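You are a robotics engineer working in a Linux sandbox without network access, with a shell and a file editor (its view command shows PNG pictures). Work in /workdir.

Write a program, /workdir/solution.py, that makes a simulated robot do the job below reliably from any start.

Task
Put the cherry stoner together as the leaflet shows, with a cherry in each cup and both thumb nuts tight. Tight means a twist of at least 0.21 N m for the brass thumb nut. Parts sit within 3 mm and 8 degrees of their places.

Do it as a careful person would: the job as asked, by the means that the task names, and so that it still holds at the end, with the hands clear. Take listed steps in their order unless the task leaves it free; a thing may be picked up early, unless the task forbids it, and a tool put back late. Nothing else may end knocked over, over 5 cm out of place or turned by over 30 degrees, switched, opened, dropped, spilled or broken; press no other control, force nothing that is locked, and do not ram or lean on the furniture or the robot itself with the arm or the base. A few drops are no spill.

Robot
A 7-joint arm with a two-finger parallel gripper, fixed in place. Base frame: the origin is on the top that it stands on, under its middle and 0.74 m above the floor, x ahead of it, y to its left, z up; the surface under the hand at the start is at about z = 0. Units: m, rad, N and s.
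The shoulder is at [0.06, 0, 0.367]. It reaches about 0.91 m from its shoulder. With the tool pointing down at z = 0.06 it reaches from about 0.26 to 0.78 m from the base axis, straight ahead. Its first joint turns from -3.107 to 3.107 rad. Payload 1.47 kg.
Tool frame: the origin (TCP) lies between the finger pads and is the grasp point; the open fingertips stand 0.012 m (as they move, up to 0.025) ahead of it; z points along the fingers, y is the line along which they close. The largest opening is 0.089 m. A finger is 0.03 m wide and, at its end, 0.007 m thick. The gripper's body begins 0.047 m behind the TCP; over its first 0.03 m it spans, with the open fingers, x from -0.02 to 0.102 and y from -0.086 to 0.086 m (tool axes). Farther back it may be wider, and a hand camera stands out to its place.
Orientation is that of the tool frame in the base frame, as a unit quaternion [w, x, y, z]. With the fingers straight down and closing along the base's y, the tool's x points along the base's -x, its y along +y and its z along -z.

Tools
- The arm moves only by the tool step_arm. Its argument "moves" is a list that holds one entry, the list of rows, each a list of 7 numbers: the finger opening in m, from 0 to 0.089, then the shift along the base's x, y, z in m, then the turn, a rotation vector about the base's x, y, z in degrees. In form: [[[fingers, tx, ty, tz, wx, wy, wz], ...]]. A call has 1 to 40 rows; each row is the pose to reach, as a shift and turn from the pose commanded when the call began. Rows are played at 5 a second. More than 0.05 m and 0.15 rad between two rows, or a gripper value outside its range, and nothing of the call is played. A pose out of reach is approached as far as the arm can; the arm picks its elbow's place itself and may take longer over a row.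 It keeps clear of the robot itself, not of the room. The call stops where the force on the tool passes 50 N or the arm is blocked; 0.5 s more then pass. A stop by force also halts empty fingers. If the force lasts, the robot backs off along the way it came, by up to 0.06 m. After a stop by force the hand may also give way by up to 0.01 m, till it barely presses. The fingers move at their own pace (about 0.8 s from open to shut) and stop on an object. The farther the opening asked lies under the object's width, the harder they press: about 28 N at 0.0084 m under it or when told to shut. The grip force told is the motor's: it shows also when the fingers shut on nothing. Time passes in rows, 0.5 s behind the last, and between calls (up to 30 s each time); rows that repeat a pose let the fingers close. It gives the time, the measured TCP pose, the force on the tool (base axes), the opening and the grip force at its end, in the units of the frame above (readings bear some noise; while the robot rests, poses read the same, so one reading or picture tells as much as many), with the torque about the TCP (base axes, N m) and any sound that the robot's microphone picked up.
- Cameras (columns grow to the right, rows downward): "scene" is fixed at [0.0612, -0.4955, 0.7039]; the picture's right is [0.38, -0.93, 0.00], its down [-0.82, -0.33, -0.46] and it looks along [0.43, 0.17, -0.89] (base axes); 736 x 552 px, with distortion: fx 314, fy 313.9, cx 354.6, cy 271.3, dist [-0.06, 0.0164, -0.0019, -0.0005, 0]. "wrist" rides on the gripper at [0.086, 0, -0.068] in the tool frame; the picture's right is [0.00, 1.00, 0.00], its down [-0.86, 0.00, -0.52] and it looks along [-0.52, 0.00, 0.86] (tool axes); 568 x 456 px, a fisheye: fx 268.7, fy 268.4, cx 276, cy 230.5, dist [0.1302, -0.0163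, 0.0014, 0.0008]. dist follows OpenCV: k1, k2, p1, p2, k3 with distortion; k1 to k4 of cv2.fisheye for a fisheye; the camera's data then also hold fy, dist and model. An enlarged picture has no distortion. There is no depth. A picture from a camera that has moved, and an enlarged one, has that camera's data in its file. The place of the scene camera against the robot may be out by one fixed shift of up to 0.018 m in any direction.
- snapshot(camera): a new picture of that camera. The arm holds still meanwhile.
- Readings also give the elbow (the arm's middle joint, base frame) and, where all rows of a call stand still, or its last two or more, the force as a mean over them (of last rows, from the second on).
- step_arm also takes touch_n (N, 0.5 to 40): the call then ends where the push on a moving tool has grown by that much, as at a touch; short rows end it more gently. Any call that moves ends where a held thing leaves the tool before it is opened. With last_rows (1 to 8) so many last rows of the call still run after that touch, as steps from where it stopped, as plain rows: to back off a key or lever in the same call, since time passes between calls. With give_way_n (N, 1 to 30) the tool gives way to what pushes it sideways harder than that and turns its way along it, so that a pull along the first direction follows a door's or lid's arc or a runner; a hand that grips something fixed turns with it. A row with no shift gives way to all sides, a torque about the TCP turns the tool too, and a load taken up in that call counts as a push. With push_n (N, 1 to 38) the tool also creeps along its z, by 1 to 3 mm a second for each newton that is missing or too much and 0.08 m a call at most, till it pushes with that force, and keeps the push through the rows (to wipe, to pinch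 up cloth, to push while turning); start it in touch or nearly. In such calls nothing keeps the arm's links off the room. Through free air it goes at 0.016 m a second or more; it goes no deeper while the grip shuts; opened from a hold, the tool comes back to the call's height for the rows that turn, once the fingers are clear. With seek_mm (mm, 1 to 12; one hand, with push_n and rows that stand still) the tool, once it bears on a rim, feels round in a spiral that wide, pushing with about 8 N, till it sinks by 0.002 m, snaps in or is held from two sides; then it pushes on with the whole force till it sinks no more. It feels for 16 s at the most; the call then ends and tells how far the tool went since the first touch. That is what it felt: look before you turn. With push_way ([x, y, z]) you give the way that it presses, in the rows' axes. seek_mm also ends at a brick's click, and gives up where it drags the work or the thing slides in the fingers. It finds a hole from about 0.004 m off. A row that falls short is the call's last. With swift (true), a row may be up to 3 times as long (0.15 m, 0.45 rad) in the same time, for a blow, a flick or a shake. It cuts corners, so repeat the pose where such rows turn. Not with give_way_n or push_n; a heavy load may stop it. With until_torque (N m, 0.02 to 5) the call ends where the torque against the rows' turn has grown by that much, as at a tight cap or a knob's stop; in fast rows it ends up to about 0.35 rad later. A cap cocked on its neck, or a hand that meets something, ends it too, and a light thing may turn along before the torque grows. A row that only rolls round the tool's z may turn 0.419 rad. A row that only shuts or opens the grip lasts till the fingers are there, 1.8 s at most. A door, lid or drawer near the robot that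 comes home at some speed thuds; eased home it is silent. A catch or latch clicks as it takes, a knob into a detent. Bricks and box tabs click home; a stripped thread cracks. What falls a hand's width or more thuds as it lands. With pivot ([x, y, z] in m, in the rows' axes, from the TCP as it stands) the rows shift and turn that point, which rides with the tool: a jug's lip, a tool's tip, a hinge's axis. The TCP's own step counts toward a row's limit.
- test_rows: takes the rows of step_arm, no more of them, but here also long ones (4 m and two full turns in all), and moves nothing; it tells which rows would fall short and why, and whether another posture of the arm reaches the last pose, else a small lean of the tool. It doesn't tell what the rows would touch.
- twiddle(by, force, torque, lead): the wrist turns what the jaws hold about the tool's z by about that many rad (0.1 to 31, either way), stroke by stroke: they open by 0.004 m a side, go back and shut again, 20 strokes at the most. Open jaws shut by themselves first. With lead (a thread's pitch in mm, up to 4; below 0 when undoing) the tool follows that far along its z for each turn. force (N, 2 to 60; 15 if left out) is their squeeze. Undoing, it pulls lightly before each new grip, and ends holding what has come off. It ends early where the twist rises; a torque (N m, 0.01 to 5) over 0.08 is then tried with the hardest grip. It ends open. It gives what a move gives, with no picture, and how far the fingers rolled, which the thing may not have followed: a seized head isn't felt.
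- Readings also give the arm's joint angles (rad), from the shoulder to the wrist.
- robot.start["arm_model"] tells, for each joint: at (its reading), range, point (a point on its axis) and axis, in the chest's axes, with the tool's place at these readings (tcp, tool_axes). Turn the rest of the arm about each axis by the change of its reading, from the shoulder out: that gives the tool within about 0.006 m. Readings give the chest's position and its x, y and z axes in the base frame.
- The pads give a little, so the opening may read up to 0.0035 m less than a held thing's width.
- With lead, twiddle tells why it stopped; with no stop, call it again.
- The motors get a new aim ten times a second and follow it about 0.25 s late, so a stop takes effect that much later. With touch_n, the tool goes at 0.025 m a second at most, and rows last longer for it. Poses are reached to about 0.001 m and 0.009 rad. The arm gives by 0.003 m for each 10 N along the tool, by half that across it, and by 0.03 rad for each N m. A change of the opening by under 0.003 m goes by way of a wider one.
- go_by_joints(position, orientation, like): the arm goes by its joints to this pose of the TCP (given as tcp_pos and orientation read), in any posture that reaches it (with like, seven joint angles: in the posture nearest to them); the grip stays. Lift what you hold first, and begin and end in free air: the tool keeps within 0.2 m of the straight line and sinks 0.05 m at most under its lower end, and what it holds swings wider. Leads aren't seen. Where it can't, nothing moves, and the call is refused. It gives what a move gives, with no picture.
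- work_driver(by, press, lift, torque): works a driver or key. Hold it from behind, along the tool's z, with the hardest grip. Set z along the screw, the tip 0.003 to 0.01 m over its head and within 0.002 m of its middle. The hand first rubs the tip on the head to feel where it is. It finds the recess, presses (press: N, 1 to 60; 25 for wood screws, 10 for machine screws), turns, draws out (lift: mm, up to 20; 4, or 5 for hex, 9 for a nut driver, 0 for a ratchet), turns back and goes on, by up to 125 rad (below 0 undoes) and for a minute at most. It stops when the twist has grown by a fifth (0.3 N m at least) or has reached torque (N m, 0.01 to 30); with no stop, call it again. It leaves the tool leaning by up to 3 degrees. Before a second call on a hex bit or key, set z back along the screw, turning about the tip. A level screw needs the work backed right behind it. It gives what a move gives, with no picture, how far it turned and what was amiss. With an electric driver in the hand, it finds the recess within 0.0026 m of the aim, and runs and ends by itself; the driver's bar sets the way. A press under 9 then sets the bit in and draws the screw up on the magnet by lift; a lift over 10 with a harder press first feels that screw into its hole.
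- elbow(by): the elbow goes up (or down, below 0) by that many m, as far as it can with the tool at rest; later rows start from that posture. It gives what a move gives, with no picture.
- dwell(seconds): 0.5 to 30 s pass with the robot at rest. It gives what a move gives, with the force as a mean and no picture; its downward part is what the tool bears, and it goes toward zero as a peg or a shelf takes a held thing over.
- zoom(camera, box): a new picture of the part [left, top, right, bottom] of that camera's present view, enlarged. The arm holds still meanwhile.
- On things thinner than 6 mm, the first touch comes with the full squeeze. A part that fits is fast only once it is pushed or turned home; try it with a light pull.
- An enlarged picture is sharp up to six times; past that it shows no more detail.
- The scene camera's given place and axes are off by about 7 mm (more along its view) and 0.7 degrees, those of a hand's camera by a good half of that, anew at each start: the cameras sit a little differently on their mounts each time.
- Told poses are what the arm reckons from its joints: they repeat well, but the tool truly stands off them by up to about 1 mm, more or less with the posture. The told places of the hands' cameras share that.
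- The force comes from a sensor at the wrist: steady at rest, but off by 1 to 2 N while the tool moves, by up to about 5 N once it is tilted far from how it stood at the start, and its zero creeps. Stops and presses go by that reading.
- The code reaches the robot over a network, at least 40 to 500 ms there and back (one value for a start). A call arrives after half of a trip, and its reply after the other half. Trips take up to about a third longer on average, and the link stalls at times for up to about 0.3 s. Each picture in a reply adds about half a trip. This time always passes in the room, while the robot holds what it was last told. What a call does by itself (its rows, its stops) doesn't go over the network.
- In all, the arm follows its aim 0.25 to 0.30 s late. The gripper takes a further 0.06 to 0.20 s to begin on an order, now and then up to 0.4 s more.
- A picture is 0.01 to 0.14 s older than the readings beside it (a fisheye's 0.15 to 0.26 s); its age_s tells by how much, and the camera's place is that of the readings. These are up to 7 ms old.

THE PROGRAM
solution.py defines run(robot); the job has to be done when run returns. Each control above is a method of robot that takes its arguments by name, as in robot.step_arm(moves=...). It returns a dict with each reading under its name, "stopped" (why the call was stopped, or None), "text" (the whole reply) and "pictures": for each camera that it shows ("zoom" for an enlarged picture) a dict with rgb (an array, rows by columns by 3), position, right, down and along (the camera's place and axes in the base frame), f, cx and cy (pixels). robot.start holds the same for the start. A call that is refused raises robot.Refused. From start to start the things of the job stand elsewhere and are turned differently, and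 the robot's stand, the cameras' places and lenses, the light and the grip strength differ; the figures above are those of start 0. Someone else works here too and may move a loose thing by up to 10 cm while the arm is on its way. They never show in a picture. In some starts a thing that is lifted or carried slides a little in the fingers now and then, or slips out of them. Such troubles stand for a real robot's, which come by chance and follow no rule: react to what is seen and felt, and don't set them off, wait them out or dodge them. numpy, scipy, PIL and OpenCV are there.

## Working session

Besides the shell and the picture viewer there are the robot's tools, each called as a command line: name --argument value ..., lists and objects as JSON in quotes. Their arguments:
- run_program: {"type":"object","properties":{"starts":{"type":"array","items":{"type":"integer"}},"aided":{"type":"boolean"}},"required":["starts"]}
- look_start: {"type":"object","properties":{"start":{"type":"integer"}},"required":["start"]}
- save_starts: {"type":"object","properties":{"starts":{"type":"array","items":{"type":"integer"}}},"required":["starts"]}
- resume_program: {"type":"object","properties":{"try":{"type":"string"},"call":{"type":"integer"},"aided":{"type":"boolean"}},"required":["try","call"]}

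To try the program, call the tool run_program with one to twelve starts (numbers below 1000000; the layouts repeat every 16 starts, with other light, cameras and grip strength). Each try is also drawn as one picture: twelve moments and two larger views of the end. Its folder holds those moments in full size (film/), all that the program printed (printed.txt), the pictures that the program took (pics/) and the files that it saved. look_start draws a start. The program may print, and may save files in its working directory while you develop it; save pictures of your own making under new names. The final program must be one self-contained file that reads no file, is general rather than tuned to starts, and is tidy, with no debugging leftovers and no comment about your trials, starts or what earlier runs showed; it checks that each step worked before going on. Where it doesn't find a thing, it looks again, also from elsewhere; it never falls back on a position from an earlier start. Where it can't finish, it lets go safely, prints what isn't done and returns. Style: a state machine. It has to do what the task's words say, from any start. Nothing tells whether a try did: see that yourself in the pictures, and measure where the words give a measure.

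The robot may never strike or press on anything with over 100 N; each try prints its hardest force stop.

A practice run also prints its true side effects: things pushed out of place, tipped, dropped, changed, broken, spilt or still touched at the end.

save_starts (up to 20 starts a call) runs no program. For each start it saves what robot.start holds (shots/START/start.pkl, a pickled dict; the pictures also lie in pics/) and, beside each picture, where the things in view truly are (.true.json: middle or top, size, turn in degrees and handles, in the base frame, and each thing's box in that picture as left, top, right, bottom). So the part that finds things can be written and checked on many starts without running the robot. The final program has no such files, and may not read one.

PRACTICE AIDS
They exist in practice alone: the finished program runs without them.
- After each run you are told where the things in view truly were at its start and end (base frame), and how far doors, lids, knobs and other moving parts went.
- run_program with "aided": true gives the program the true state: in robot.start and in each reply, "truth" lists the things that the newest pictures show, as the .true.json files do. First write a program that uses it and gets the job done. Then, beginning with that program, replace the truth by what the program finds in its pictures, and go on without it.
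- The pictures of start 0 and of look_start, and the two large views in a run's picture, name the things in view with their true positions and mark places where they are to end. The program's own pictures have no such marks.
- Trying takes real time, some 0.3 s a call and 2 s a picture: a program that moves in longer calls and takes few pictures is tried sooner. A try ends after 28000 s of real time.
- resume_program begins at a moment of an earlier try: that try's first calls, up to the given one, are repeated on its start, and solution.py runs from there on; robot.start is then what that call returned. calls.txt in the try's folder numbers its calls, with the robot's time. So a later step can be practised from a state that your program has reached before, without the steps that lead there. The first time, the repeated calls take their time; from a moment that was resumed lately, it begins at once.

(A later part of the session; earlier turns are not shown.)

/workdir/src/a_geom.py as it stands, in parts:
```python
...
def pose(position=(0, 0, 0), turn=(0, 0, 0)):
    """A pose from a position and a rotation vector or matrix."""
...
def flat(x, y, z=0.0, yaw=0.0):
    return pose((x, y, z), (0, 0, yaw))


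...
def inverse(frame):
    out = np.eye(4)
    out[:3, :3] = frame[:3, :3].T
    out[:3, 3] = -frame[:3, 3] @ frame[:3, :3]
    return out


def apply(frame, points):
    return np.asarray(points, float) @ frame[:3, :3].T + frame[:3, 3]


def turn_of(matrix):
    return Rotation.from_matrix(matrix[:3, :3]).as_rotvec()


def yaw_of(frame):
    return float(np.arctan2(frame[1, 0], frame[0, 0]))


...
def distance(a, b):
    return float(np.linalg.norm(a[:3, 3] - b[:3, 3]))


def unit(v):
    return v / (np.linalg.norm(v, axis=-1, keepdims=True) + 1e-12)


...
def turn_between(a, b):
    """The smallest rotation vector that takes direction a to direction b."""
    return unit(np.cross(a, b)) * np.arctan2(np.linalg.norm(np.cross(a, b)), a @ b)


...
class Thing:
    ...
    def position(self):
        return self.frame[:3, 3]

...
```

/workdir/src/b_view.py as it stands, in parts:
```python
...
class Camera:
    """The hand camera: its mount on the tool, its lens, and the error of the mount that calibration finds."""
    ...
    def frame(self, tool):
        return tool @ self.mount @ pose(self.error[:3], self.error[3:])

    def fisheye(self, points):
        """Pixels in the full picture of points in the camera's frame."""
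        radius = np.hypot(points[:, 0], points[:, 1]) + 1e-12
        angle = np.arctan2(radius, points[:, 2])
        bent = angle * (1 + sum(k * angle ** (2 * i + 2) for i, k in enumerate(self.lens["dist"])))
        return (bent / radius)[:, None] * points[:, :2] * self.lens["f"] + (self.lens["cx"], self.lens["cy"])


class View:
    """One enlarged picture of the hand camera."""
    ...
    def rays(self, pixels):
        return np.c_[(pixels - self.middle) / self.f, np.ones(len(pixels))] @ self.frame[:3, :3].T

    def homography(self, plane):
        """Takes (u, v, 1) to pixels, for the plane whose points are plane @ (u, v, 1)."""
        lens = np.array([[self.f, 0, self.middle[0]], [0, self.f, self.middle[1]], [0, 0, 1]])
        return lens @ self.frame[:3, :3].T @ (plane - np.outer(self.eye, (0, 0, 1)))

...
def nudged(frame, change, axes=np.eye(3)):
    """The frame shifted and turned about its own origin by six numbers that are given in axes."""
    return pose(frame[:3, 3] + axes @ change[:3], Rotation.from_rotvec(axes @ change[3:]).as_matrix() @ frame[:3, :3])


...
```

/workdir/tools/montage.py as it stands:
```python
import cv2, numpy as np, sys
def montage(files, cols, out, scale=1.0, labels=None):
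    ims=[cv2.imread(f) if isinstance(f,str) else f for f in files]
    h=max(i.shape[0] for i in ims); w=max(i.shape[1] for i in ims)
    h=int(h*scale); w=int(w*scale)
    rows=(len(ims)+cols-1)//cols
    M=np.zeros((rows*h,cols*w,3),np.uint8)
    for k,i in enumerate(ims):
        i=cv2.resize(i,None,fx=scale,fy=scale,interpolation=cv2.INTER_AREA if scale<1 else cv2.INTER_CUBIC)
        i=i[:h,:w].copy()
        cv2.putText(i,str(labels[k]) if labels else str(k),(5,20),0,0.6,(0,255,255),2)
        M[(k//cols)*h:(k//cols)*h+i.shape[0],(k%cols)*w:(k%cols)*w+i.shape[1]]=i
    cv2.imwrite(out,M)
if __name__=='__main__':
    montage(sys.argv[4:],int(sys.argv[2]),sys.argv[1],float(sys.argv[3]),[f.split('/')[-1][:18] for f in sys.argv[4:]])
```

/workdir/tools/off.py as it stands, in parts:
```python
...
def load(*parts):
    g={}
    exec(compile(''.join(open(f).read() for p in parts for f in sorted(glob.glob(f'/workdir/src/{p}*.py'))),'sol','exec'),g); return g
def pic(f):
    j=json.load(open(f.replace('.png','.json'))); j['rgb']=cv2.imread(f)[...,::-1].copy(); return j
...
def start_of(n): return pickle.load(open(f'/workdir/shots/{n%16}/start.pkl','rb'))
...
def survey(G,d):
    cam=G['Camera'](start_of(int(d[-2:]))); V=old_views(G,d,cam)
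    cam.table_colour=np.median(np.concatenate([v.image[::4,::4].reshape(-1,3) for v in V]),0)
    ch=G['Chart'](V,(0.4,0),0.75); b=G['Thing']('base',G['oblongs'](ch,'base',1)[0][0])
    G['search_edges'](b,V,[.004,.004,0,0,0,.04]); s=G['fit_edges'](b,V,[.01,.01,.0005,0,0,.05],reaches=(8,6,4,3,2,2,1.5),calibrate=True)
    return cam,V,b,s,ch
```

```bash
cd /workdir
cat > src/d_arm.py <<'E'


# ---------------------------------------------------------------- the arm

class Setback(Exception):
    """A step did not work out."""


def pointing_down(yaw):
    """Tool axes with the fingers straight down and the camera towards yaw."""
    return np.array([[np.cos(yaw), np.sin(yaw), 0], [np.sin(yaw), -np.cos(yaw), 0], [0, 0, -1]])


def tool_at(position, yaw, pitch=0.0):
    """A tool pose; a positive pitch swings the fingers towards the camera's side."""
    return pose(position, pointing_down(yaw)) @ pose(turn=(0, pitch, 0))


def bearing_of(point):
    return float(np.arctan2(point[1] - SHOULDER[1], point[0] - SHOULDER[0]))


def around(radius, bearing, z):
    return np.array([SHOULDER[0] + radius * np.cos(bearing), SHOULDER[1] + radius * np.sin(bearing), z])


def polar(tool):
    """A tool pose as the arm sees it: radius, bearing, height, and the hand's roll and swing at that bearing."""
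    bearing = bearing_of(tool[:3, 3])
    axes = flat(0, 0, 0, -bearing)[:3, :3] @ tool[:3, :3]
    swing = turn_between(-UP, axes[:, 2])
    roll = yaw_of(pose(turn=-swing)[:3, :3] @ axes)
    return np.array([np.hypot(*(tool[:3, 3] - SHOULDER)[:2]), bearing, tool[2, 3], roll, *swing[:2]])


def from_polar(values):
    radius, bearing, z, roll, *swing = values
    axes = flat(0, 0, 0, bearing) @ pose(turn=(*swing, 0))
    return pose(around(radius, bearing, z), axes[:3, :3] @ pointing_down(roll))


def steps_between(a, b, stride, twist):
    return int(max(1, np.ceil(distance(a, b) / stride), np.ceil(np.linalg.norm(turn_of(b @ inverse(a))) / twist)))


def line(a, b, stride=0.04):
    """Poses along the straight line from a (left out) to b."""
    count, turn = steps_between(a, b, stride, 0.13), turn_of(b @ inverse(a))
    return [nudged(a, np.r_[b[:3, 3] - a[:3, 3], turn] * k / count) for k in range(1, count + 1)]


def arc(a, b, stride=0.04):
    """Poses from a (left out) to b that swing round the shoulder and keep the wrist's roll within its range."""
    start, change = polar(a), polar(b) - polar(a)
    length = np.linalg.norm([change[0], change[1] * max(start[0], start[0] + change[0]), change[2]])
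    turn = abs(change[1] + change[3]) + np.hypot(*change[4:]) + abs(change[1]) * np.hypot(*start[4:])
    count = int(max(1, np.ceil(length / stride), np.ceil(turn / 0.13)))
    return [from_polar(start + change * k / count) for k in range(1, count + 1)]


def strain(tool):
    """How awkward a tool pose is for the arm; infinite where it is surely out of reach."""
    axis = tool[:3, 2]
    flange = tool[:3, 3] - 0.247 * axis - SHOULDER
    inward = -unit(flange * (1, 1, 0))
    stretch = np.linalg.norm(flange + 0.076 * unit(np.cross(np.cross(inward, UP), axis)))
    roll = abs(polar(tool)[3])
    if not 0.1 < stretch < 0.64 or roll > 2.85:
        return np.inf
    return 30 * max(stretch - 0.6, 0) + 10 * max(0.16 - stretch, 0) + 0.1 * roll + 1.5 * max(roll - 2.1, 0)


class Arm:
    """The robot's controls in terms of tool poses."""

    def __init__(self, robot):
        self.robot, self.camera, self.opening = robot, Camera(robot.start), 0.089
        self.note(robot.start)

    def note(self, reply):
        w, x, y, z = reply["orientation"]
        self.tool = pose(reply["tcp_pos"], Rotation.from_quat([x, y, z, w]).as_matrix())
        self.gap, self.squeeze, self.joints = reply["finger_gap"], reply["gripper_force"], reply["joint angles"]
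        self.stopped, self.reply = reply["stopped"], reply
        return reply

    def rows(self, path):
        return [[[float(v) for v in (self.opening, *(goal[:3, 3] - self.tool[:3, 3]),
                                     *np.degrees(turn_of(goal @ inverse(self.tool))))] for goal in path]]

    def follow(self, path, **options):
        """Plays a path of tool poses; tells whether it was played to its end."""
        path = list(path)
        while path:
            path[:1] = line(self.tool, path[0], 0.048)
            count = 1
            while count < min(len(path), 40) and np.linalg.norm(turn_of(path[count] @ inverse(self.tool))) < 3:
                count += 1
            self.note(self.robot.step_arm(moves=self.rows(path[:count]), **options))
            if self.stopped:
                return False
            path = path[count:]
        return True

    def travel(self, path):
        if not self.follow(path):
            raise Setback(f"a move was stopped: {self.stopped}")

    def steady_at(self, goal):
        """Goes to a pose close by and takes up the slack of the joints."""
        for _ in range(4):
            if distance(self.tool, goal) < 0.45 * MM and np.linalg.norm(turn_of(goal @ inverse(self.tool))) < 0.006:
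                return
            self.travel(line(self.tool, goal, 0.015))

    def feel_to(self, goal, force):
        """Goes straight to a pose, gently; tells whether it got there without a touch."""
        return self.follow(line(self.tool, goal, 4 * MM), touch_n=force)

    def seek(self, force):
        """Presses down and feels round for the way in."""
        self.note(self.robot.step_arm(moves=self.rows([self.tool] * 3), push_n=force, seek_mm=3.5, push_way=[0, 0, -1]))

    def set_fingers(self, opening):
        self.opening = opening
        self.note(self.robot.step_arm(moves=self.rows([self.tool] * 3)))

    def can_follow(self, path):
        """Asks the robot whether it would reach a path."""
        picks = np.unique(np.linspace(0, len(path) - 1, 40).astype(int))
        try:
            return "would fall short" not in self.robot.test_rows(moves=self.rows([path[k] for k in picks]))["text"]
        except self.robot.Refused:
            return False

    def straighten(self):
        """Brings a drifted elbow back over the arm; for an empty hand in free air."""
        if abs(self.joints[2]) > 0.35:
            _, bearing, _, roll, *_ = polar(self.tool)
            x, y, z, w = Rotation.from_matrix(self.tool[:3, :3]).as_quat()
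            like = [bearing, self.joints[1], 0, self.joints[3], 0, self.joints[5], -roll]
            try:
                self.note(self.robot.go_by_joints(position=self.tool[:3, 3].tolist(), like=list(map(float, like)),
                                                  orientation=[float(w), float(x), float(y), float(z)]))
            except self.robot.Refused:
                pass

    def picture(self, box):
        self.note(self.robot.dwell(seconds=0.5))
        reply = self.robot.zoom(camera="wrist", box=[int(v) for v in box])
        view = View(reply["pictures"]["zoom"], self.camera, self.tool[:3, 3], self.gap)
        DEBUG.picture(view, reply, self)  #D
        return view

    def picture_of(self, points, margin):
        """An enlarged picture of the points and of margin around them."""
        local = apply(inverse(self.camera.frame(self.tool)), points)
        pixels = np.clip(self.camera.fisheye(local), (40, 0), (520, 340))
        half = np.ptp(pixels, axis=0).max() / 2 + margin * self.camera.lens["f"] / np.linalg.norm(local, axis=1).mean()
        middle, half = (pixels.min(0) + pixels.max(0)) / 2, np.clip(half, 70, 205)
        return self.picture(np.clip(np.r_[middle - half, middle + half], 0, (568, 456, 568, 456)))
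E
cat > src/y_debug.py <<'E'
class Debug:  #D
    def __init__(self): self.n, self.truth, self.t, self.file = 0, {}, 0, None  #D
    def picture(self, view, reply, arm):  #D
        view.n = self.n; self.n += 1; self.t = arm.reply['t']  #D
        os.makedirs('views', exist_ok=True)  #D
        p = {k: v for k, v in reply['pictures']['zoom'].items() if k != 'rgb'}  #D
        pickle.dump(dict(p=p, tcp=view.tool[:3, 3], gap=arm.gap, truth=reply.get('truth'), t=self.t, error=arm.camera.error, colour=arm.camera.table_colour, joints=arm.joints), open(f'views/{view.n:03d}.pkl', 'wb'))  #D
        self.last_truth = reply.get('truth') or []  #D
    def log(self, *a):  #D
        self.file = self.file or open('log.txt', 'w')  #D
        print(f'[{self.t:.0f}s v{self.n - 1}]', *[np.round(x, 4).tolist() if isinstance(x, (np.ndarray, float)) else x for x in a], file=self.file, flush=True)  #D
DEBUG = Debug()  #D
E
cat > tools/build.py <<'E'
"""build.py [final] [parts=abcd] [extra files]: concatenates src into solution.py"""
import sys,glob
args=sys.argv[1:]; final='final' in args; parts=[a[6:] for a in args if a.startswith('parts=')]
files=[f for f in sorted(glob.glob('/workdir/src/*.py')) if not parts or f.split('/')[-1][0] in parts[0]]+[a for a in args if a.endswith('.py')]
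text=''.join(open(f).read() for f in files)
if final: text=''.join(l for l in text.splitlines(True) if not l.rstrip().endswith('#D'))
compile(text,'s','exec'); open('/workdir/solution.py','w').write(text); print(len(text.splitlines()),'lines')
E
cat > tools/x_survey.py <<'E'
def station(radius, target, bearing):
    eye, down = around(radius, bearing, 0.48), np.arctan2(target - radius, 0.48)
    tool = tool_at((0, 0, 0), bearing, down + 0.18)
    return pose(eye - apply(tool, Camera.PLACE)) @ tool
def run(robot):
    arm = Arm(robot); pickle.dump({k: v for k, v in robot.start.items()}, open('start.pkl', 'wb'))
    H = [t for t in robot.start['truth'] if t['name'] == 'red punch head']
    b0 = -0.45 if (H and H[0]['centre'][1] < -0.15) or not H else 0.35
    S = [(0.33, 0.29, b0 + d) for d in (0.45, -0.1, -0.65, -1.2)] + [(0.46, 0.53, b0 + d) for d in (-1.15, -0.7)] + [(0.55, 0.65, b0 + d) for d in (-0.3, 0.05, 0.4)]
    last = None
    for r, t, b in S:
        tool = station(r, t, b); side = 1 if last is None or b < last or (b == b0 - 1.15 and 0) else -1; last = b
        for s in (-1, 1):
            arm.travel(arc(arm.tool, tool @ pose((0, s * side * 0.025, 0)))); arm.picture((136, 0, 416, 280))
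E
python3 tools/build.py parts=abcdy tools/x_survey.py
```

```text
772 lines
```

run_program --starts '[32,33,34,35,36,37,38,39]' --aided true

```text
start 32: the program ran to its end; ended at 51 s after 55 calls; force stops 0; side effects: none; picture: runs/019_start32/film.png
truly, at the start (base frame, m): white stone tub middle [0.625, -0.074, 0.018], turned 167.0 degrees; white cup plate middle [0.584, -0.38, 0.012], turned 176.0 degrees; ripe cherry middle [0.23, -0.217, 0.014], turned -148.0 degrees; ripe cherry middle [0.187, -0.244, 0.014], turned -81.0 degrees; ripe cherry middle [0.145, -0.27, 0.014], turned -14.0 degrees; ripe cherry middle [0.206, -0.171, 0.014], turned 53.0 degrees; ripe cherry middle [0.16, -0.197, 0.014], turned 120.0 degrees; ripe cherry middle [0.115, -0.225, 0.014], turned -173.0 degrees; clear splash guard middle [0.772, -0.411, 0.014], turned -175.0 degrees; red punch head middle [0.316, -0.387, 0.038], turned 175.0 degrees; coil spring middle [0.103, -0.468, 0.007], turned 9.0 degrees; coil spring middle [0.151, -0.491, 0.025], turned 150.0 degrees; brass thumb nut middle [0.481, -0.222, 0.018], turned 123.0 degrees; brass thumb nut middle [0.13, -0.161, 0.008], turned 20.0 degrees
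truly, at the end (base frame, m): white stone tub middle [0.625, -0.074, 0.018], turned 167.0 degrees; white cup plate middle [0.584, -0.38, 0.012], turned 176.0 degrees; ripe cherry middle [0.23, -0.217, 0.014], turned -148.0 degrees; ripe cherry middle [0.187, -0.244, 0.014], turned -81.0 degrees; ripe cherry middle [0.145, -0.27, 0.014], turned -14.0 degrees; ripe cherry middle [0.206, -0.171, 0.014], turned 53.0 degrees; ripe cherry middle [0.16, -0.197, 0.014], turned 120.0 degrees; ripe cherry middle [0.115, -0.225, 0.014], turned -173.0 degrees; clear splash guard middle [0.772, -0.411, 0.014], turned -175.0 degrees; red punch head middle [0.316, -0.387, 0.038], turned 175.0 degrees; coil spring middle [0.103, -0.468, 0.007], turned 9.0 degrees; coil spring middle [0.151, -0.491, 0.025], turned 150.0 degrees; brass thumb nut middle [0.481, -0.222, 0.018], turned 123.0 degrees; brass thumb nut middle [0.13, -0.161, 0.008], turned 20.0 degrees

start 33: the program ran to its end; ended at 49 s after 54 calls; force stops 0; side effects: none; picture: runs/019_start33/film.png
truly, at the start (base frame, m): white stone tub middle [0.552, 0.302, 0.018], turned -69.0 degrees; white cup plate middle [0.621, 0.082, 0.012], turned 33.0 degrees; ripe cherry middle [0.336, -0.068, 0.014], turned -135.0 degrees; ripe cherry middle [0.301, -0.105, 0.014], turned -68.0 degrees; ripe cherry middle [0.266, -0.14, 0.014], turned -1.0 degrees; ripe cherry middle [0.302, -0.029, 0.014], turned 66.0 degrees; ripe cherry middle [0.264, -0.065, 0.014], turned 133.0 degrees; ripe cherry middle [0.227, -0.103, 0.014], turned -160.0 degrees; clear splash guard middle [0.786, 0.2, 0.014], turned -128.0 degrees; red punch head middle [0.442, -0.087, 0.038], turned -139.0 degrees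; coil spring middle [0.464, -0.177, 0.025], turned 170.0 degrees; coil spring middle [0.469, 0.012, 0.007], turned -137.0 degrees; brass thumb nut middle [0.412, -0.277, 0.008], turned -61.0 degrees; brass thumb nut middle [0.255, 0.017, 0.008], turned -146.0 degrees
truly, at the end (base frame, m): white stone tub middle [0.552, 0.302, 0.018], turned -69.0 degrees; white cup plate middle [0.621, 0.082, 0.012], turned 33.0 degrees; ripe cherry middle [0.336, -0.068, 0.014], turned -135.0 degrees; ripe cherry middle [0.301, -0.105, 0.014], turned -68.0 degrees; ripe cherry middle [0.266, -0.14, 0.014], turned -1.0 degrees; ripe cherry middle [0.302, -0.029, 0.014], turned 66.0 degrees; ripe cherry middle [0.264, -0.065, 0.014], turned 133.0 degrees; ripe cherry middle [0.227, -0.103, 0.014], turned -160.0 degrees; clear splash guard middle [0.786, 0.2, 0.014], turned -128.0 degrees; red punch head middle [0.442, -0.087, 0.038], turned -139.0 degrees; coil spring middle [0.464, -0.177, 0.025], turned 170.0 degrees; coil spring middle [0.469, 0.012, 0.007], turned -137.0 degrees; brass thumb nut middle [0.412, -0.277, 0.008], turned -61.0 degrees; brass thumb nut middle [0.255, 0.017, 0.008], turned -146.0 degrees

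start 34: the program ran to its end; ended at 73 s after 55 calls; force stops 0; side effects: none; picture: runs/019_start34/film.png
truly, at the start (base frame, m): white stone tub middle [0.667, -0.172, 0.018], turned -23.0 degrees; white cup plate middle [0.563, -0.315, 0.012], turned 174.0 degrees; ripe cherry middle [0.229, -0.239, 0.014], turned 169.0 degrees; ripe cherry middle [0.179, -0.23, 0.014], turned -124.0 degrees; ripe cherry middle [0.13, -0.22, 0.014], turned -57.0 degrees; ripe cherry middle [0.242, -0.189, 0.014], turned 10.0 degrees; ripe cherry middle [0.191, -0.177, 0.014], turned 77.0 degrees; ripe cherry middle [0.139, -0.167, 0.014], turned 144.0 degrees; clear splash guard middle [0.756, -0.373, 0.014], turned -179.0 degrees; red punch head middle [0.348, -0.299, 0.038], turned 97.0 degrees; coil spring middle [0.056, -0.409, 0.025], turned 166.0 degrees; coil spring middle [0.122, -0.374, 0.037], turned -75.0 degrees; brass thumb nut middle [0.004, -0.385, 0.008], turned 91.0 degrees; brass thumb nut middle [0.256, -0.377, 0.008], turned 63.0 degrees; stoner leaflet middle [0.444, -0.52, 0.133], turned -179.0 degrees
truly, at the end (base frame, m): white stone tub middle [0.667, -0.172, 0.018], turned -23.0 degrees; white cup plate middle [0.563, -0.315, 0.012], turned 174.0 degrees; ripe cherry middle [0.229, -0.239, 0.014], turned 169.0 degrees; ripe cherry middle [0.179, -0.23, 0.014], turned -124.0 degrees; ripe cherry middle [0.13, -0.22, 0.014], turned -57.0 degrees; ripe cherry middle [0.242, -0.189, 0.014], turned 10.0 degrees; ripe cherry middle [0.191, -0.177, 0.014], turned 77.0 degrees; ripe cherry middle [0.139, -0.167, 0.014], turned 144.0 degrees; clear splash guard middle [0.756, -0.373, 0.014], turned -179.0 degrees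; red punch head middle [0.348, -0.299, 0.038], turned 97.0 degrees; coil spring middle [0.056, -0.409, 0.025], turned 166.0 degrees; coil spring middle [0.122, -0.374, 0.037], turned -75.0 degrees; brass thumb nut middle [0.004, -0.385, 0.008], turned 91.0 degrees; brass thumb nut middle [0.256, -0.377, 0.008], turned 63.0 degrees

start 35: the program ran to its end; ended at 58 s after 55 calls; force stops 0; side effects: none; picture: runs/019_start35/film.png
truly, at the start (base frame, m): white stone tub middle [0.69, -0.198, 0.018], turned 85.0 degrees; white cup plate middle [0.544, -0.376, 0.012], turned -177.0 degrees; ripe cherry middle [0.2, -0.242, 0.014], turned 171.0 degrees; ripe cherry middle [0.149, -0.235, 0.014], turned -122.0 degrees; ripe cherry middle [0.1, -0.227, 0.014], turned -55.0 degrees; ripe cherry middle [0.21, -0.191, 0.014], turned 12.0 degrees; ripe cherry middle [0.159, -0.182, 0.014], turned 79.0 degrees; ripe cherry middle [0.107, -0.174, 0.014], turned 146.0 degrees; clear splash guard middle [0.747, -0.417, 0.014], turned -169.0 degrees; red punch head middle [0.315, -0.396, 0.038], turned -176.0 degrees; coil spring middle [0.004, -0.371, 0.025], turned 27.0 degrees; coil spring middle [0.379, -0.312, 0.007], turned 179.0 degrees; brass thumb nut middle [0.406, -0.204, 0.018], turned 144.0 degrees; brass thumb nut middle [0.086, -0.511, 0.008], turned 107.0 degrees
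truly, at the end (base frame, m): white stone tub middle [0.69, -0.198, 0.018], turned 85.0 degrees; white cup plate middle [0.544, -0.376, 0.012], turned -177.0 degrees; ripe cherry middle [0.2, -0.242, 0.014], turned 171.0 degrees; ripe cherry middle [0.149, -0.235, 0.014], turned -122.0 degrees; ripe cherry middle [0.1, -0.227, 0.014], turned -55.0 degrees; ripe cherry middle [0.21, -0.191, 0.014], turned 12.0 degrees; ripe cherry middle [0.159, -0.182, 0.014], turned 79.0 degrees; ripe cherry middle [0.107, -0.174, 0.014], turned 146.0 degrees; clear splash guard middle [0.747, -0.417, 0.014], turned -169.0 degrees; red punch head middle [0.315, -0.396, 0.038], turned -176.0 degrees; coil spring middle [0.004, -0.371, 0.025], turned 27.0 degrees; coil spring middle [0.379, -0.312, 0.007], turned 179.0 degrees; brass thumb nut middle [0.406, -0.204, 0.018], turned 144.0 degrees; brass thumb nut middle [0.086, -0.511, 0.008], turned 107.0 degrees

start 36: the program ran to its end; ended at 79 s after 55 calls; force stops 0; side effects: none; picture: runs/019_start36/film.png
truly, at the start (base frame, m): white stone tub middle [0.698, -0.077, 0.018], turned -146.0 degrees; white cup plate middle [0.549, -0.381, 0.012], turned 171.0 degrees; ripe cherry middle [0.208, -0.221, 0.014], turned -171.0 degrees; ripe cherry middle [0.158, -0.229, 0.014], turned -104.0 degrees; ripe cherry middle [0.108, -0.237, 0.014], turned -37.0 degrees; ripe cherry middle [0.203, -0.169, 0.014], turned 30.0 degrees; ripe cherry middle [0.151, -0.175, 0.014], turned 97.0 degrees; ripe cherry middle [0.099, -0.183, 0.014], turned 164.0 degrees; clear splash guard middle [0.726, -0.311, 0.014], turned 95.0 degrees; red punch head middle [0.315, -0.367, 0.038], turned -180.0 degrees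; coil spring middle [0.085, -0.327, 0.025], turned -170.0 degrees; coil spring middle [0.416, -0.432, 0.025], turned 104.0 degrees; brass thumb nut middle [0.366, -0.292, 0.009], turned -22.0 degrees; brass thumb nut middle [0.235, -0.442, 0.008], turned 151.0 degrees; stoner leaflet middle [0.44, -0.579, 0.133], turned 180.0 degrees; shallow cherry dish middle [0.154, -0.202, 0.006], turned -172.0 degrees
truly, at the end (base frame, m): white stone tub middle [0.698, -0.077, 0.018], turned -146.0 degrees; white cup plate middle [0.549, -0.381, 0.012], turned 171.0 degrees; ripe cherry middle [0.208, -0.221, 0.014], turned -171.0 degrees; ripe cherry middle [0.158, -0.229, 0.014], turned -104.0 degrees; ripe cherry middle [0.108, -0.237, 0.014], turned -37.0 degrees; ripe cherry middle [0.203, -0.169, 0.014], turned 30.0 degrees; ripe cherry middle [0.151, -0.175, 0.014], turned 97.0 degrees; ripe cherry middle [0.099, -0.183, 0.014], turned 164.0 degrees; clear splash guard middle [0.726, -0.311, 0.014], turned 95.0 degrees; red punch head middle [0.315, -0.367, 0.038], turned -180.0 degrees; coil spring middle [0.085, -0.327, 0.025], turned -170.0 degrees; coil spring middle [0.416, -0.432, 0.025], turned 104.0 degrees; brass thumb nut middle [0.366, -0.292, 0.009], turned -22.0 degrees; brass thumb nut middle [0.235, -0.442, 0.008], turned 151.0 degrees

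start 37: the program ran to its end; ended at 55 s after 55 calls; force stops 0; side effects: none; picture: runs/019_start37/film.png
truly, at the start (base frame, m): white stone tub middle [0.72, -0.179, 0.018], turned 52.0 degrees; white cup plate middle [0.549, -0.381, 0.012], turned 180.0 degrees; ripe cherry middle [0.209, -0.274, 0.014], turned 150.0 degrees; ripe cherry middle [0.165, -0.249, 0.014], turned -143.0 degrees; ripe cherry middle [0.122, -0.224, 0.014], turned -76.0 degrees; ripe cherry middle [0.238, -0.231, 0.014], turned -9.0 degrees; ripe cherry middle [0.194, -0.203, 0.014], turned 58.0 degrees; ripe cherry middle [0.148, -0.177, 0.014], turned 125.0 degrees; clear splash guard middle [0.752, -0.394, 0.014], turned -170.0 degrees; red punch head middle [0.31, -0.375, 0.038], turned 180.0 degrees; coil spring middle [0.315, -0.457, 0.025], turned 160.0 degrees; coil spring middle [0.082, -0.497, 0.037], turned 4.0 degrees; brass thumb nut middle [0.373, -0.445, 0.008], turned -29.0 degrees; brass thumb nut middle [0.009, -0.437, 0.008], turned -81.0 degrees; shallow cherry dish middle [0.179, -0.227, 0.006], turned 149.0 degrees; stoner leaflet middle [0.44, -0.579, 0.133], turned 180.0 degrees
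truly, at the end (base frame, m): white stone tub middle [0.72, -0.179, 0.018], turned 52.0 degrees; white cup plate middle [0.549, -0.381, 0.012], turned 180.0 degrees; ripe cherry middle [0.209, -0.274, 0.014], turned 150.0 degrees; ripe cherry middle [0.165, -0.249, 0.014], turned -143.0 degrees; ripe cherry middle [0.122, -0.224, 0.014], turned -76.0 degrees; ripe cherry middle [0.238, -0.231, 0.014], turned -9.0 degrees; ripe cherry middle [0.194, -0.203, 0.014], turned 58.0 degrees; ripe cherry middle [0.148, -0.177, 0.014], turned 125.0 degrees; clear splash guard middle [0.752, -0.394, 0.014], turned -170.0 degrees; red punch head middle [0.31, -0.375, 0.038], turned 180.0 degrees; coil spring middle [0.315, -0.457, 0.025], turned 160.0 degrees; coil spring middle [0.082, -0.497, 0.037], turned 4.0 degrees; brass thumb nut middle [0.373, -0.445, 0.008], turned -29.0 degrees; brass thumb nut middle [0.009, -0.437, 0.008], turned -81.0 degrees

start 38: the program ran to its end; ended at 49 s after 54 calls; force stops 0; side effects: none; picture: runs/019_start38/film.png
truly, at the start (base frame, m): white stone tub middle [0.611, 0.359, 0.018], turned -15.0 degrees; white cup plate middle [0.663, 0.144, 0.012], turned -134.0 degrees; ripe cherry middle [0.314, 0.002, 0.014], turned -102.0 degrees; ripe cherry middle [0.305, -0.048, 0.014], turned -35.0 degrees; ripe cherry middle [0.295, -0.097, 0.014], turned 32.0 degrees; ripe cherry middle [0.264, 0.015, 0.014], turned 99.0 degrees; ripe cherry middle [0.252, -0.036, 0.014], turned 166.0 degrees; ripe cherry middle [0.241, -0.087, 0.014], turned -127.0 degrees; clear splash guard middle [0.813, 0.259, 0.014], turned 129.0 degrees; red punch head middle [0.466, -0.008, 0.038], turned -41.0 degrees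; coil spring middle [0.45, -0.286, 0.025], turned -43.0 degrees; coil spring middle [0.386, -0.225, 0.025], turned 43.0 degrees; brass thumb nut middle [0.497, -0.221, 0.008], turned -86.0 degrees; brass thumb nut middle [0.358, -0.285, 0.008], turned -57.0 degrees; stoner leaflet middle [0.724, -0.064, 0.133], turned -136.0 degrees; peg board middle [0.404, -0.168, 0.013], turned -122.0 degrees
truly, at the end (base frame, m): white stone tub middle [0.611, 0.359, 0.018], turned -15.0 degrees; white cup plate middle [0.663, 0.144, 0.012], turned -134.0 degrees; ripe cherry middle [0.314, 0.002, 0.014], turned -102.0 degrees; ripe cherry middle [0.305, -0.048, 0.014], turned -35.0 degrees; ripe cherry middle [0.295, -0.097, 0.014], turned 32.0 degrees; ripe cherry middle [0.264, 0.015, 0.014], turned 99.0 degrees; ripe cherry middle [0.252, -0.036, 0.014], turned 166.0 degrees; ripe cherry middle [0.241, -0.087, 0.014], turned -127.0 degrees; clear splash guard middle [0.813, 0.259, 0.014], turned 129.0 degrees; red punch head middle [0.466, -0.008, 0.038], turned -41.0 degrees; coil spring middle [0.45, -0.286, 0.025], turned -43.0 degrees; coil spring middle [0.386, -0.225, 0.025], turned 43.0 degrees; brass thumb nut middle [0.497, -0.221, 0.008], turned -86.0 degrees; brass thumb nut middle [0.358, -0.285, 0.008], turned -57.0 degrees

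start 39: the program ran to its end; ended at 52 s after 55 calls; force stops 0; side effects: none; picture: runs/019_start39/film.png
truly, at the start (base frame, m): white stone tub middle [0.551, 0.007, 0.018], turned -33.0 degrees; white cup plate middle [0.533, -0.303, 0.012], turned -173.0 degrees; ripe cherry middle [0.246, -0.248, 0.014], turned 178.0 degrees; ripe cherry middle [0.195, -0.247, 0.014], turned -115.0 degrees; ripe cherry middle [0.145, -0.245, 0.014], turned -48.0 degrees; ripe cherry middle [0.251, -0.196, 0.014], turned 19.0 degrees; ripe cherry middle [0.199, -0.193, 0.014], turned 86.0 degrees; ripe cherry middle [0.146, -0.191, 0.014], turned 153.0 degrees; clear splash guard middle [0.744, -0.416, 0.014], turned 38.0 degrees; red punch head middle [0.359, -0.313, 0.038], turned -95.0 degrees; coil spring middle [0.248, -0.37, 0.025], turned -143.0 degrees; coil spring middle [0.053, -0.275, 0.025], turned 118.0 degrees; brass thumb nut middle [0.039, -0.356, 0.008], turned -93.0 degrees; brass thumb nut middle [0.216, -0.113, 0.008], turned 29.0 degrees
truly, at the end (base frame, m): white stone tub middle [0.551, 0.007, 0.018], turned -33.0 degrees; white cup plate middle [0.533, -0.303, 0.012], turned -173.0 degrees; ripe cherry middle [0.246, -0.248, 0.014], turned 178.0 degrees; ripe cherry middle [0.195, -0.247, 0.014], turned -115.0 degrees; ripe cherry middle [0.145, -0.245, 0.014], turned -48.0 degrees; ripe cherry middle [0.251, -0.196, 0.014], turned 19.0 degrees; ripe cherry middle [0.199, -0.193, 0.014], turned 86.0 degrees; ripe cherry middle [0.146, -0.191, 0.014], turned 153.0 degrees; clear splash guard middle [0.744, -0.416, 0.014], turned 38.0 degrees; red punch head middle [0.359, -0.313, 0.038], turned -95.0 degrees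; coil spring middle [0.248, -0.37, 0.025], turned -143.0 degrees; coil spring middle [0.053, -0.275, 0.025], turned 118.0 degrees; brass thumb nut middle [0.039, -0.356, 0.008], turned -93.0 degrees; brass thumb nut middle [0.216, -0.113, 0.008], turned 29.0 degrees
```

```bash
cd /workdir; ls runs | tail -9; ls runs/*start32 runs/*start32/views | head -40 | tr '\n' ' '
```

```text
018_start5
019_start32
019_start33
019_start34
019_start35
019_start36
019_start37
019_start38
019_start39
runs/019_start32: calls.txt film film.png pics printed.txt solution.py start.pkl views  runs/019_start32/views: 000.pkl 001.pkl 002.pkl 003.pkl 004.pkl 005.pkl 006.pkl 007.pkl 008.pkl 009.pkl 010.pkl 011.pkl 012.pkl 013.pkl 014.pkl 015.pkl 016.pkl 017.pkl 
```

```bash
cd /workdir
cat >> tools/off.py <<'E'
import os
def new_views(G,d,which=None,cam=None):
    cam=cam or G['Camera'](pickle.load(open(d+'/start.pkl','rb')) if os.path.exists(d+'/start.pkl') else start_of(int(d.split('start')[-1])))
    F=sorted(glob.glob(d+'/pics/*zoom.png'),key=lambda f:int(f.split('/')[-1].split('_')[0])); M=sorted(glob.glob(d+'/views/*.pkl')); F=F[len(F)-len(M):] if len(F)>len(M) else F
    V=[];T={}
    for i in (range(len(M)) if which is None else which):
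        m=pickle.load(open(M[i],'rb')); p=pic(F[i]); assert abs(p['f']-m['p']['f'])<.2 and abs(p['cx']-m['p']['cx'])<.2
        if which is not None: cam.error,cam.table_colour=m['error'],m['colour']
        v=G['View'](p,cam,m['tcp'],m['gap']); v.n=i; v.meta=m; V.append(v)
        for t in m['truth'] or []: T[t['name'],tuple(t['centre'])]=t
    return cam,V,list(T.values())
def survey2(G,d):
    cam,V,T=new_views(G,d)
    cam.table_colour=np.median(np.concatenate([v.image[::4,::4].reshape(-1,3) for v in V]),0)
    ch=G['Chart'](V,(0.4,0),0.75); b=G['Thing']('base',G['oblongs'](ch,'base',1)[0][0])
    G['search_edges'](b,V,[.004,.004,0,0,0,.04]); s=G['fit_edges'](b,V,[.01,.01,.0005,0,0,.05],reaches=(8,6,4,3,2,2,1.5),calibrate=True)
    return cam,V,T,b,s,ch
E
cat >> src/c_find.py <<'E'


def stereo_points(left, right):
    """Points in the base frame, from two pictures that were taken side by side."""
    if (right.eye - left.eye) @ left.frame[:3, 0] < 0:
        left, right = right, left
    across, baseline = unit(right.eye - left.eye), np.linalg.norm(right.eye - left.eye)
    ahead = unit(left.rays(left.size[None] / 2)[0])
    down = unit(np.cross(ahead, across))
    f, width, height, shifts = 0.85 * left.f, 640, 560, 128
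    to_ray = np.c_[across, down, np.cross(across, down)] @ np.array([[1, 0, -width / 2], [0, 1, -height / 2], [0, 0, f]]) / f
    images, shown = [], []
    for view in (left, right):
        warp = functools.partial(cv2.warpPerspective, M=view.homography(to_ray + np.outer(view.eye, (0, 0, 1))),
                                 dsize=(width, height), flags=cv2.INTER_LINEAR | cv2.WARP_INVERSE_MAP)
        image = warp(np.uint8(np.clip((view.image - view.camera.table_colour) * 90 + 150, 0, 255)))
        images.append(cv2.copyMakeBorder(image, 0, 0, shifts, 0, cv2.BORDER_CONSTANT))
        shown.append(cv2.erode(warp(np.uint8(view.weight > 0)), np.ones((9, 9))) > 0)
    matcher = cv2.StereoSGBM_create(0, shifts, 5, P1=600, P2=3600, disp12MaxDiff=1, preFilterCap=31, uniquenessRatio=12,
                                    speckleWindowSize=120, speckleRange=1, mode=cv2.STEREO_SGBM_MODE_HH)
    disparity = matcher.compute(*images)[:, shifts:] / 16
    rows, columns = np.nonzero(shown[0] & (disparity > 4))
    disparity = disparity[rows, columns]
    good = shown[1][rows, np.maximum(columns - disparity.astype(int), 0)]
    return left.eye + (np.c_[columns, rows, np.ones(len(rows))] @ to_ray.T * (f * baseline / disparity)[:, None])[good]
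E
cat > /tmp/t.py <<'E'
import sys; sys.path.insert(0,'/workdir/tools')
from off import *
globals().update(G:=load('a','b','c'))
ims=[]
for n in(32,33,36,39):
    cam,V,T,b,s,ch=survey2(G,f'/workdir/runs/019_start{n}'); t0=time.time()
    Ps=[stereo_points(V[i],V[i+1]) for i in range(0,len(V),2)]; P=np.vstack(Ps)
    print(n,b.position.round(4),(cam.error*1000).round(1),len(P),time.time()-t0,[round(float(np.median(p[np.abs(p[:,2])<.02,2])*1000),1) for p in Ps])
    H=np.full((470,470),-1.); c=((P[:,:2]-(-0.35,-0.85 if n!=33 else -0.6))/0.003).astype(int); ok=np.all((c>=0)&(c<470),1)&(P[:,2]>-0.02); np.maximum.at(H,(c[ok,1],c[ok,0]),P[ok,2])
    im=cv2.applyColorMap(np.uint8(np.sqrt(np.clip((H+0.005)/0.3,0,1))*255),cv2.COLORMAP_TURBO); im[H==-1]=0; ims.append(im[::-1].copy())
montage(ims,2,'/workdir/viz/a.png',1.5)
E
python3 /tmp/t.py
```

```text
32 [ 0.4396 -0.2245 -0.    ] [-3.  -1.4  2.4 -7.3  8.5 -2.9] 1353315 2.902127265930176 [1.7, -1.3, 4.4, 3.1, 4.2, 2.2, 1.5, 0.4, -1.0]
33 [4.349e-01 1.170e-01 1.000e-04] [-1.1 -1.2 -3.   0.9 -0.5 -1.7] 1387493 3.059579372406006 [1.1, 2.8, 4.4, 2.8, 3.2, 3.1, 4.2, 6.3, 1.9]
36 [ 4.401e-01 -2.250e-01  2.000e-04] [ 0.2 -2.5  5.7 -1.7  2.   2.3] 1417991 3.462214469909668 [1.4, 3.1, 0.2, 2.7, 2.7, 3.0, 1.8, -1.2, 0.5]
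39 [ 0.4407 -0.1743  0.    ] [ 0.3  1.8 13.   4.   1.8 -2.4] 1395866 3.4235527515411377 [-0.4, 3.2, 2.6, 3.7, 2.3, -3.0, 4.8, 4.1, 3.1]
```

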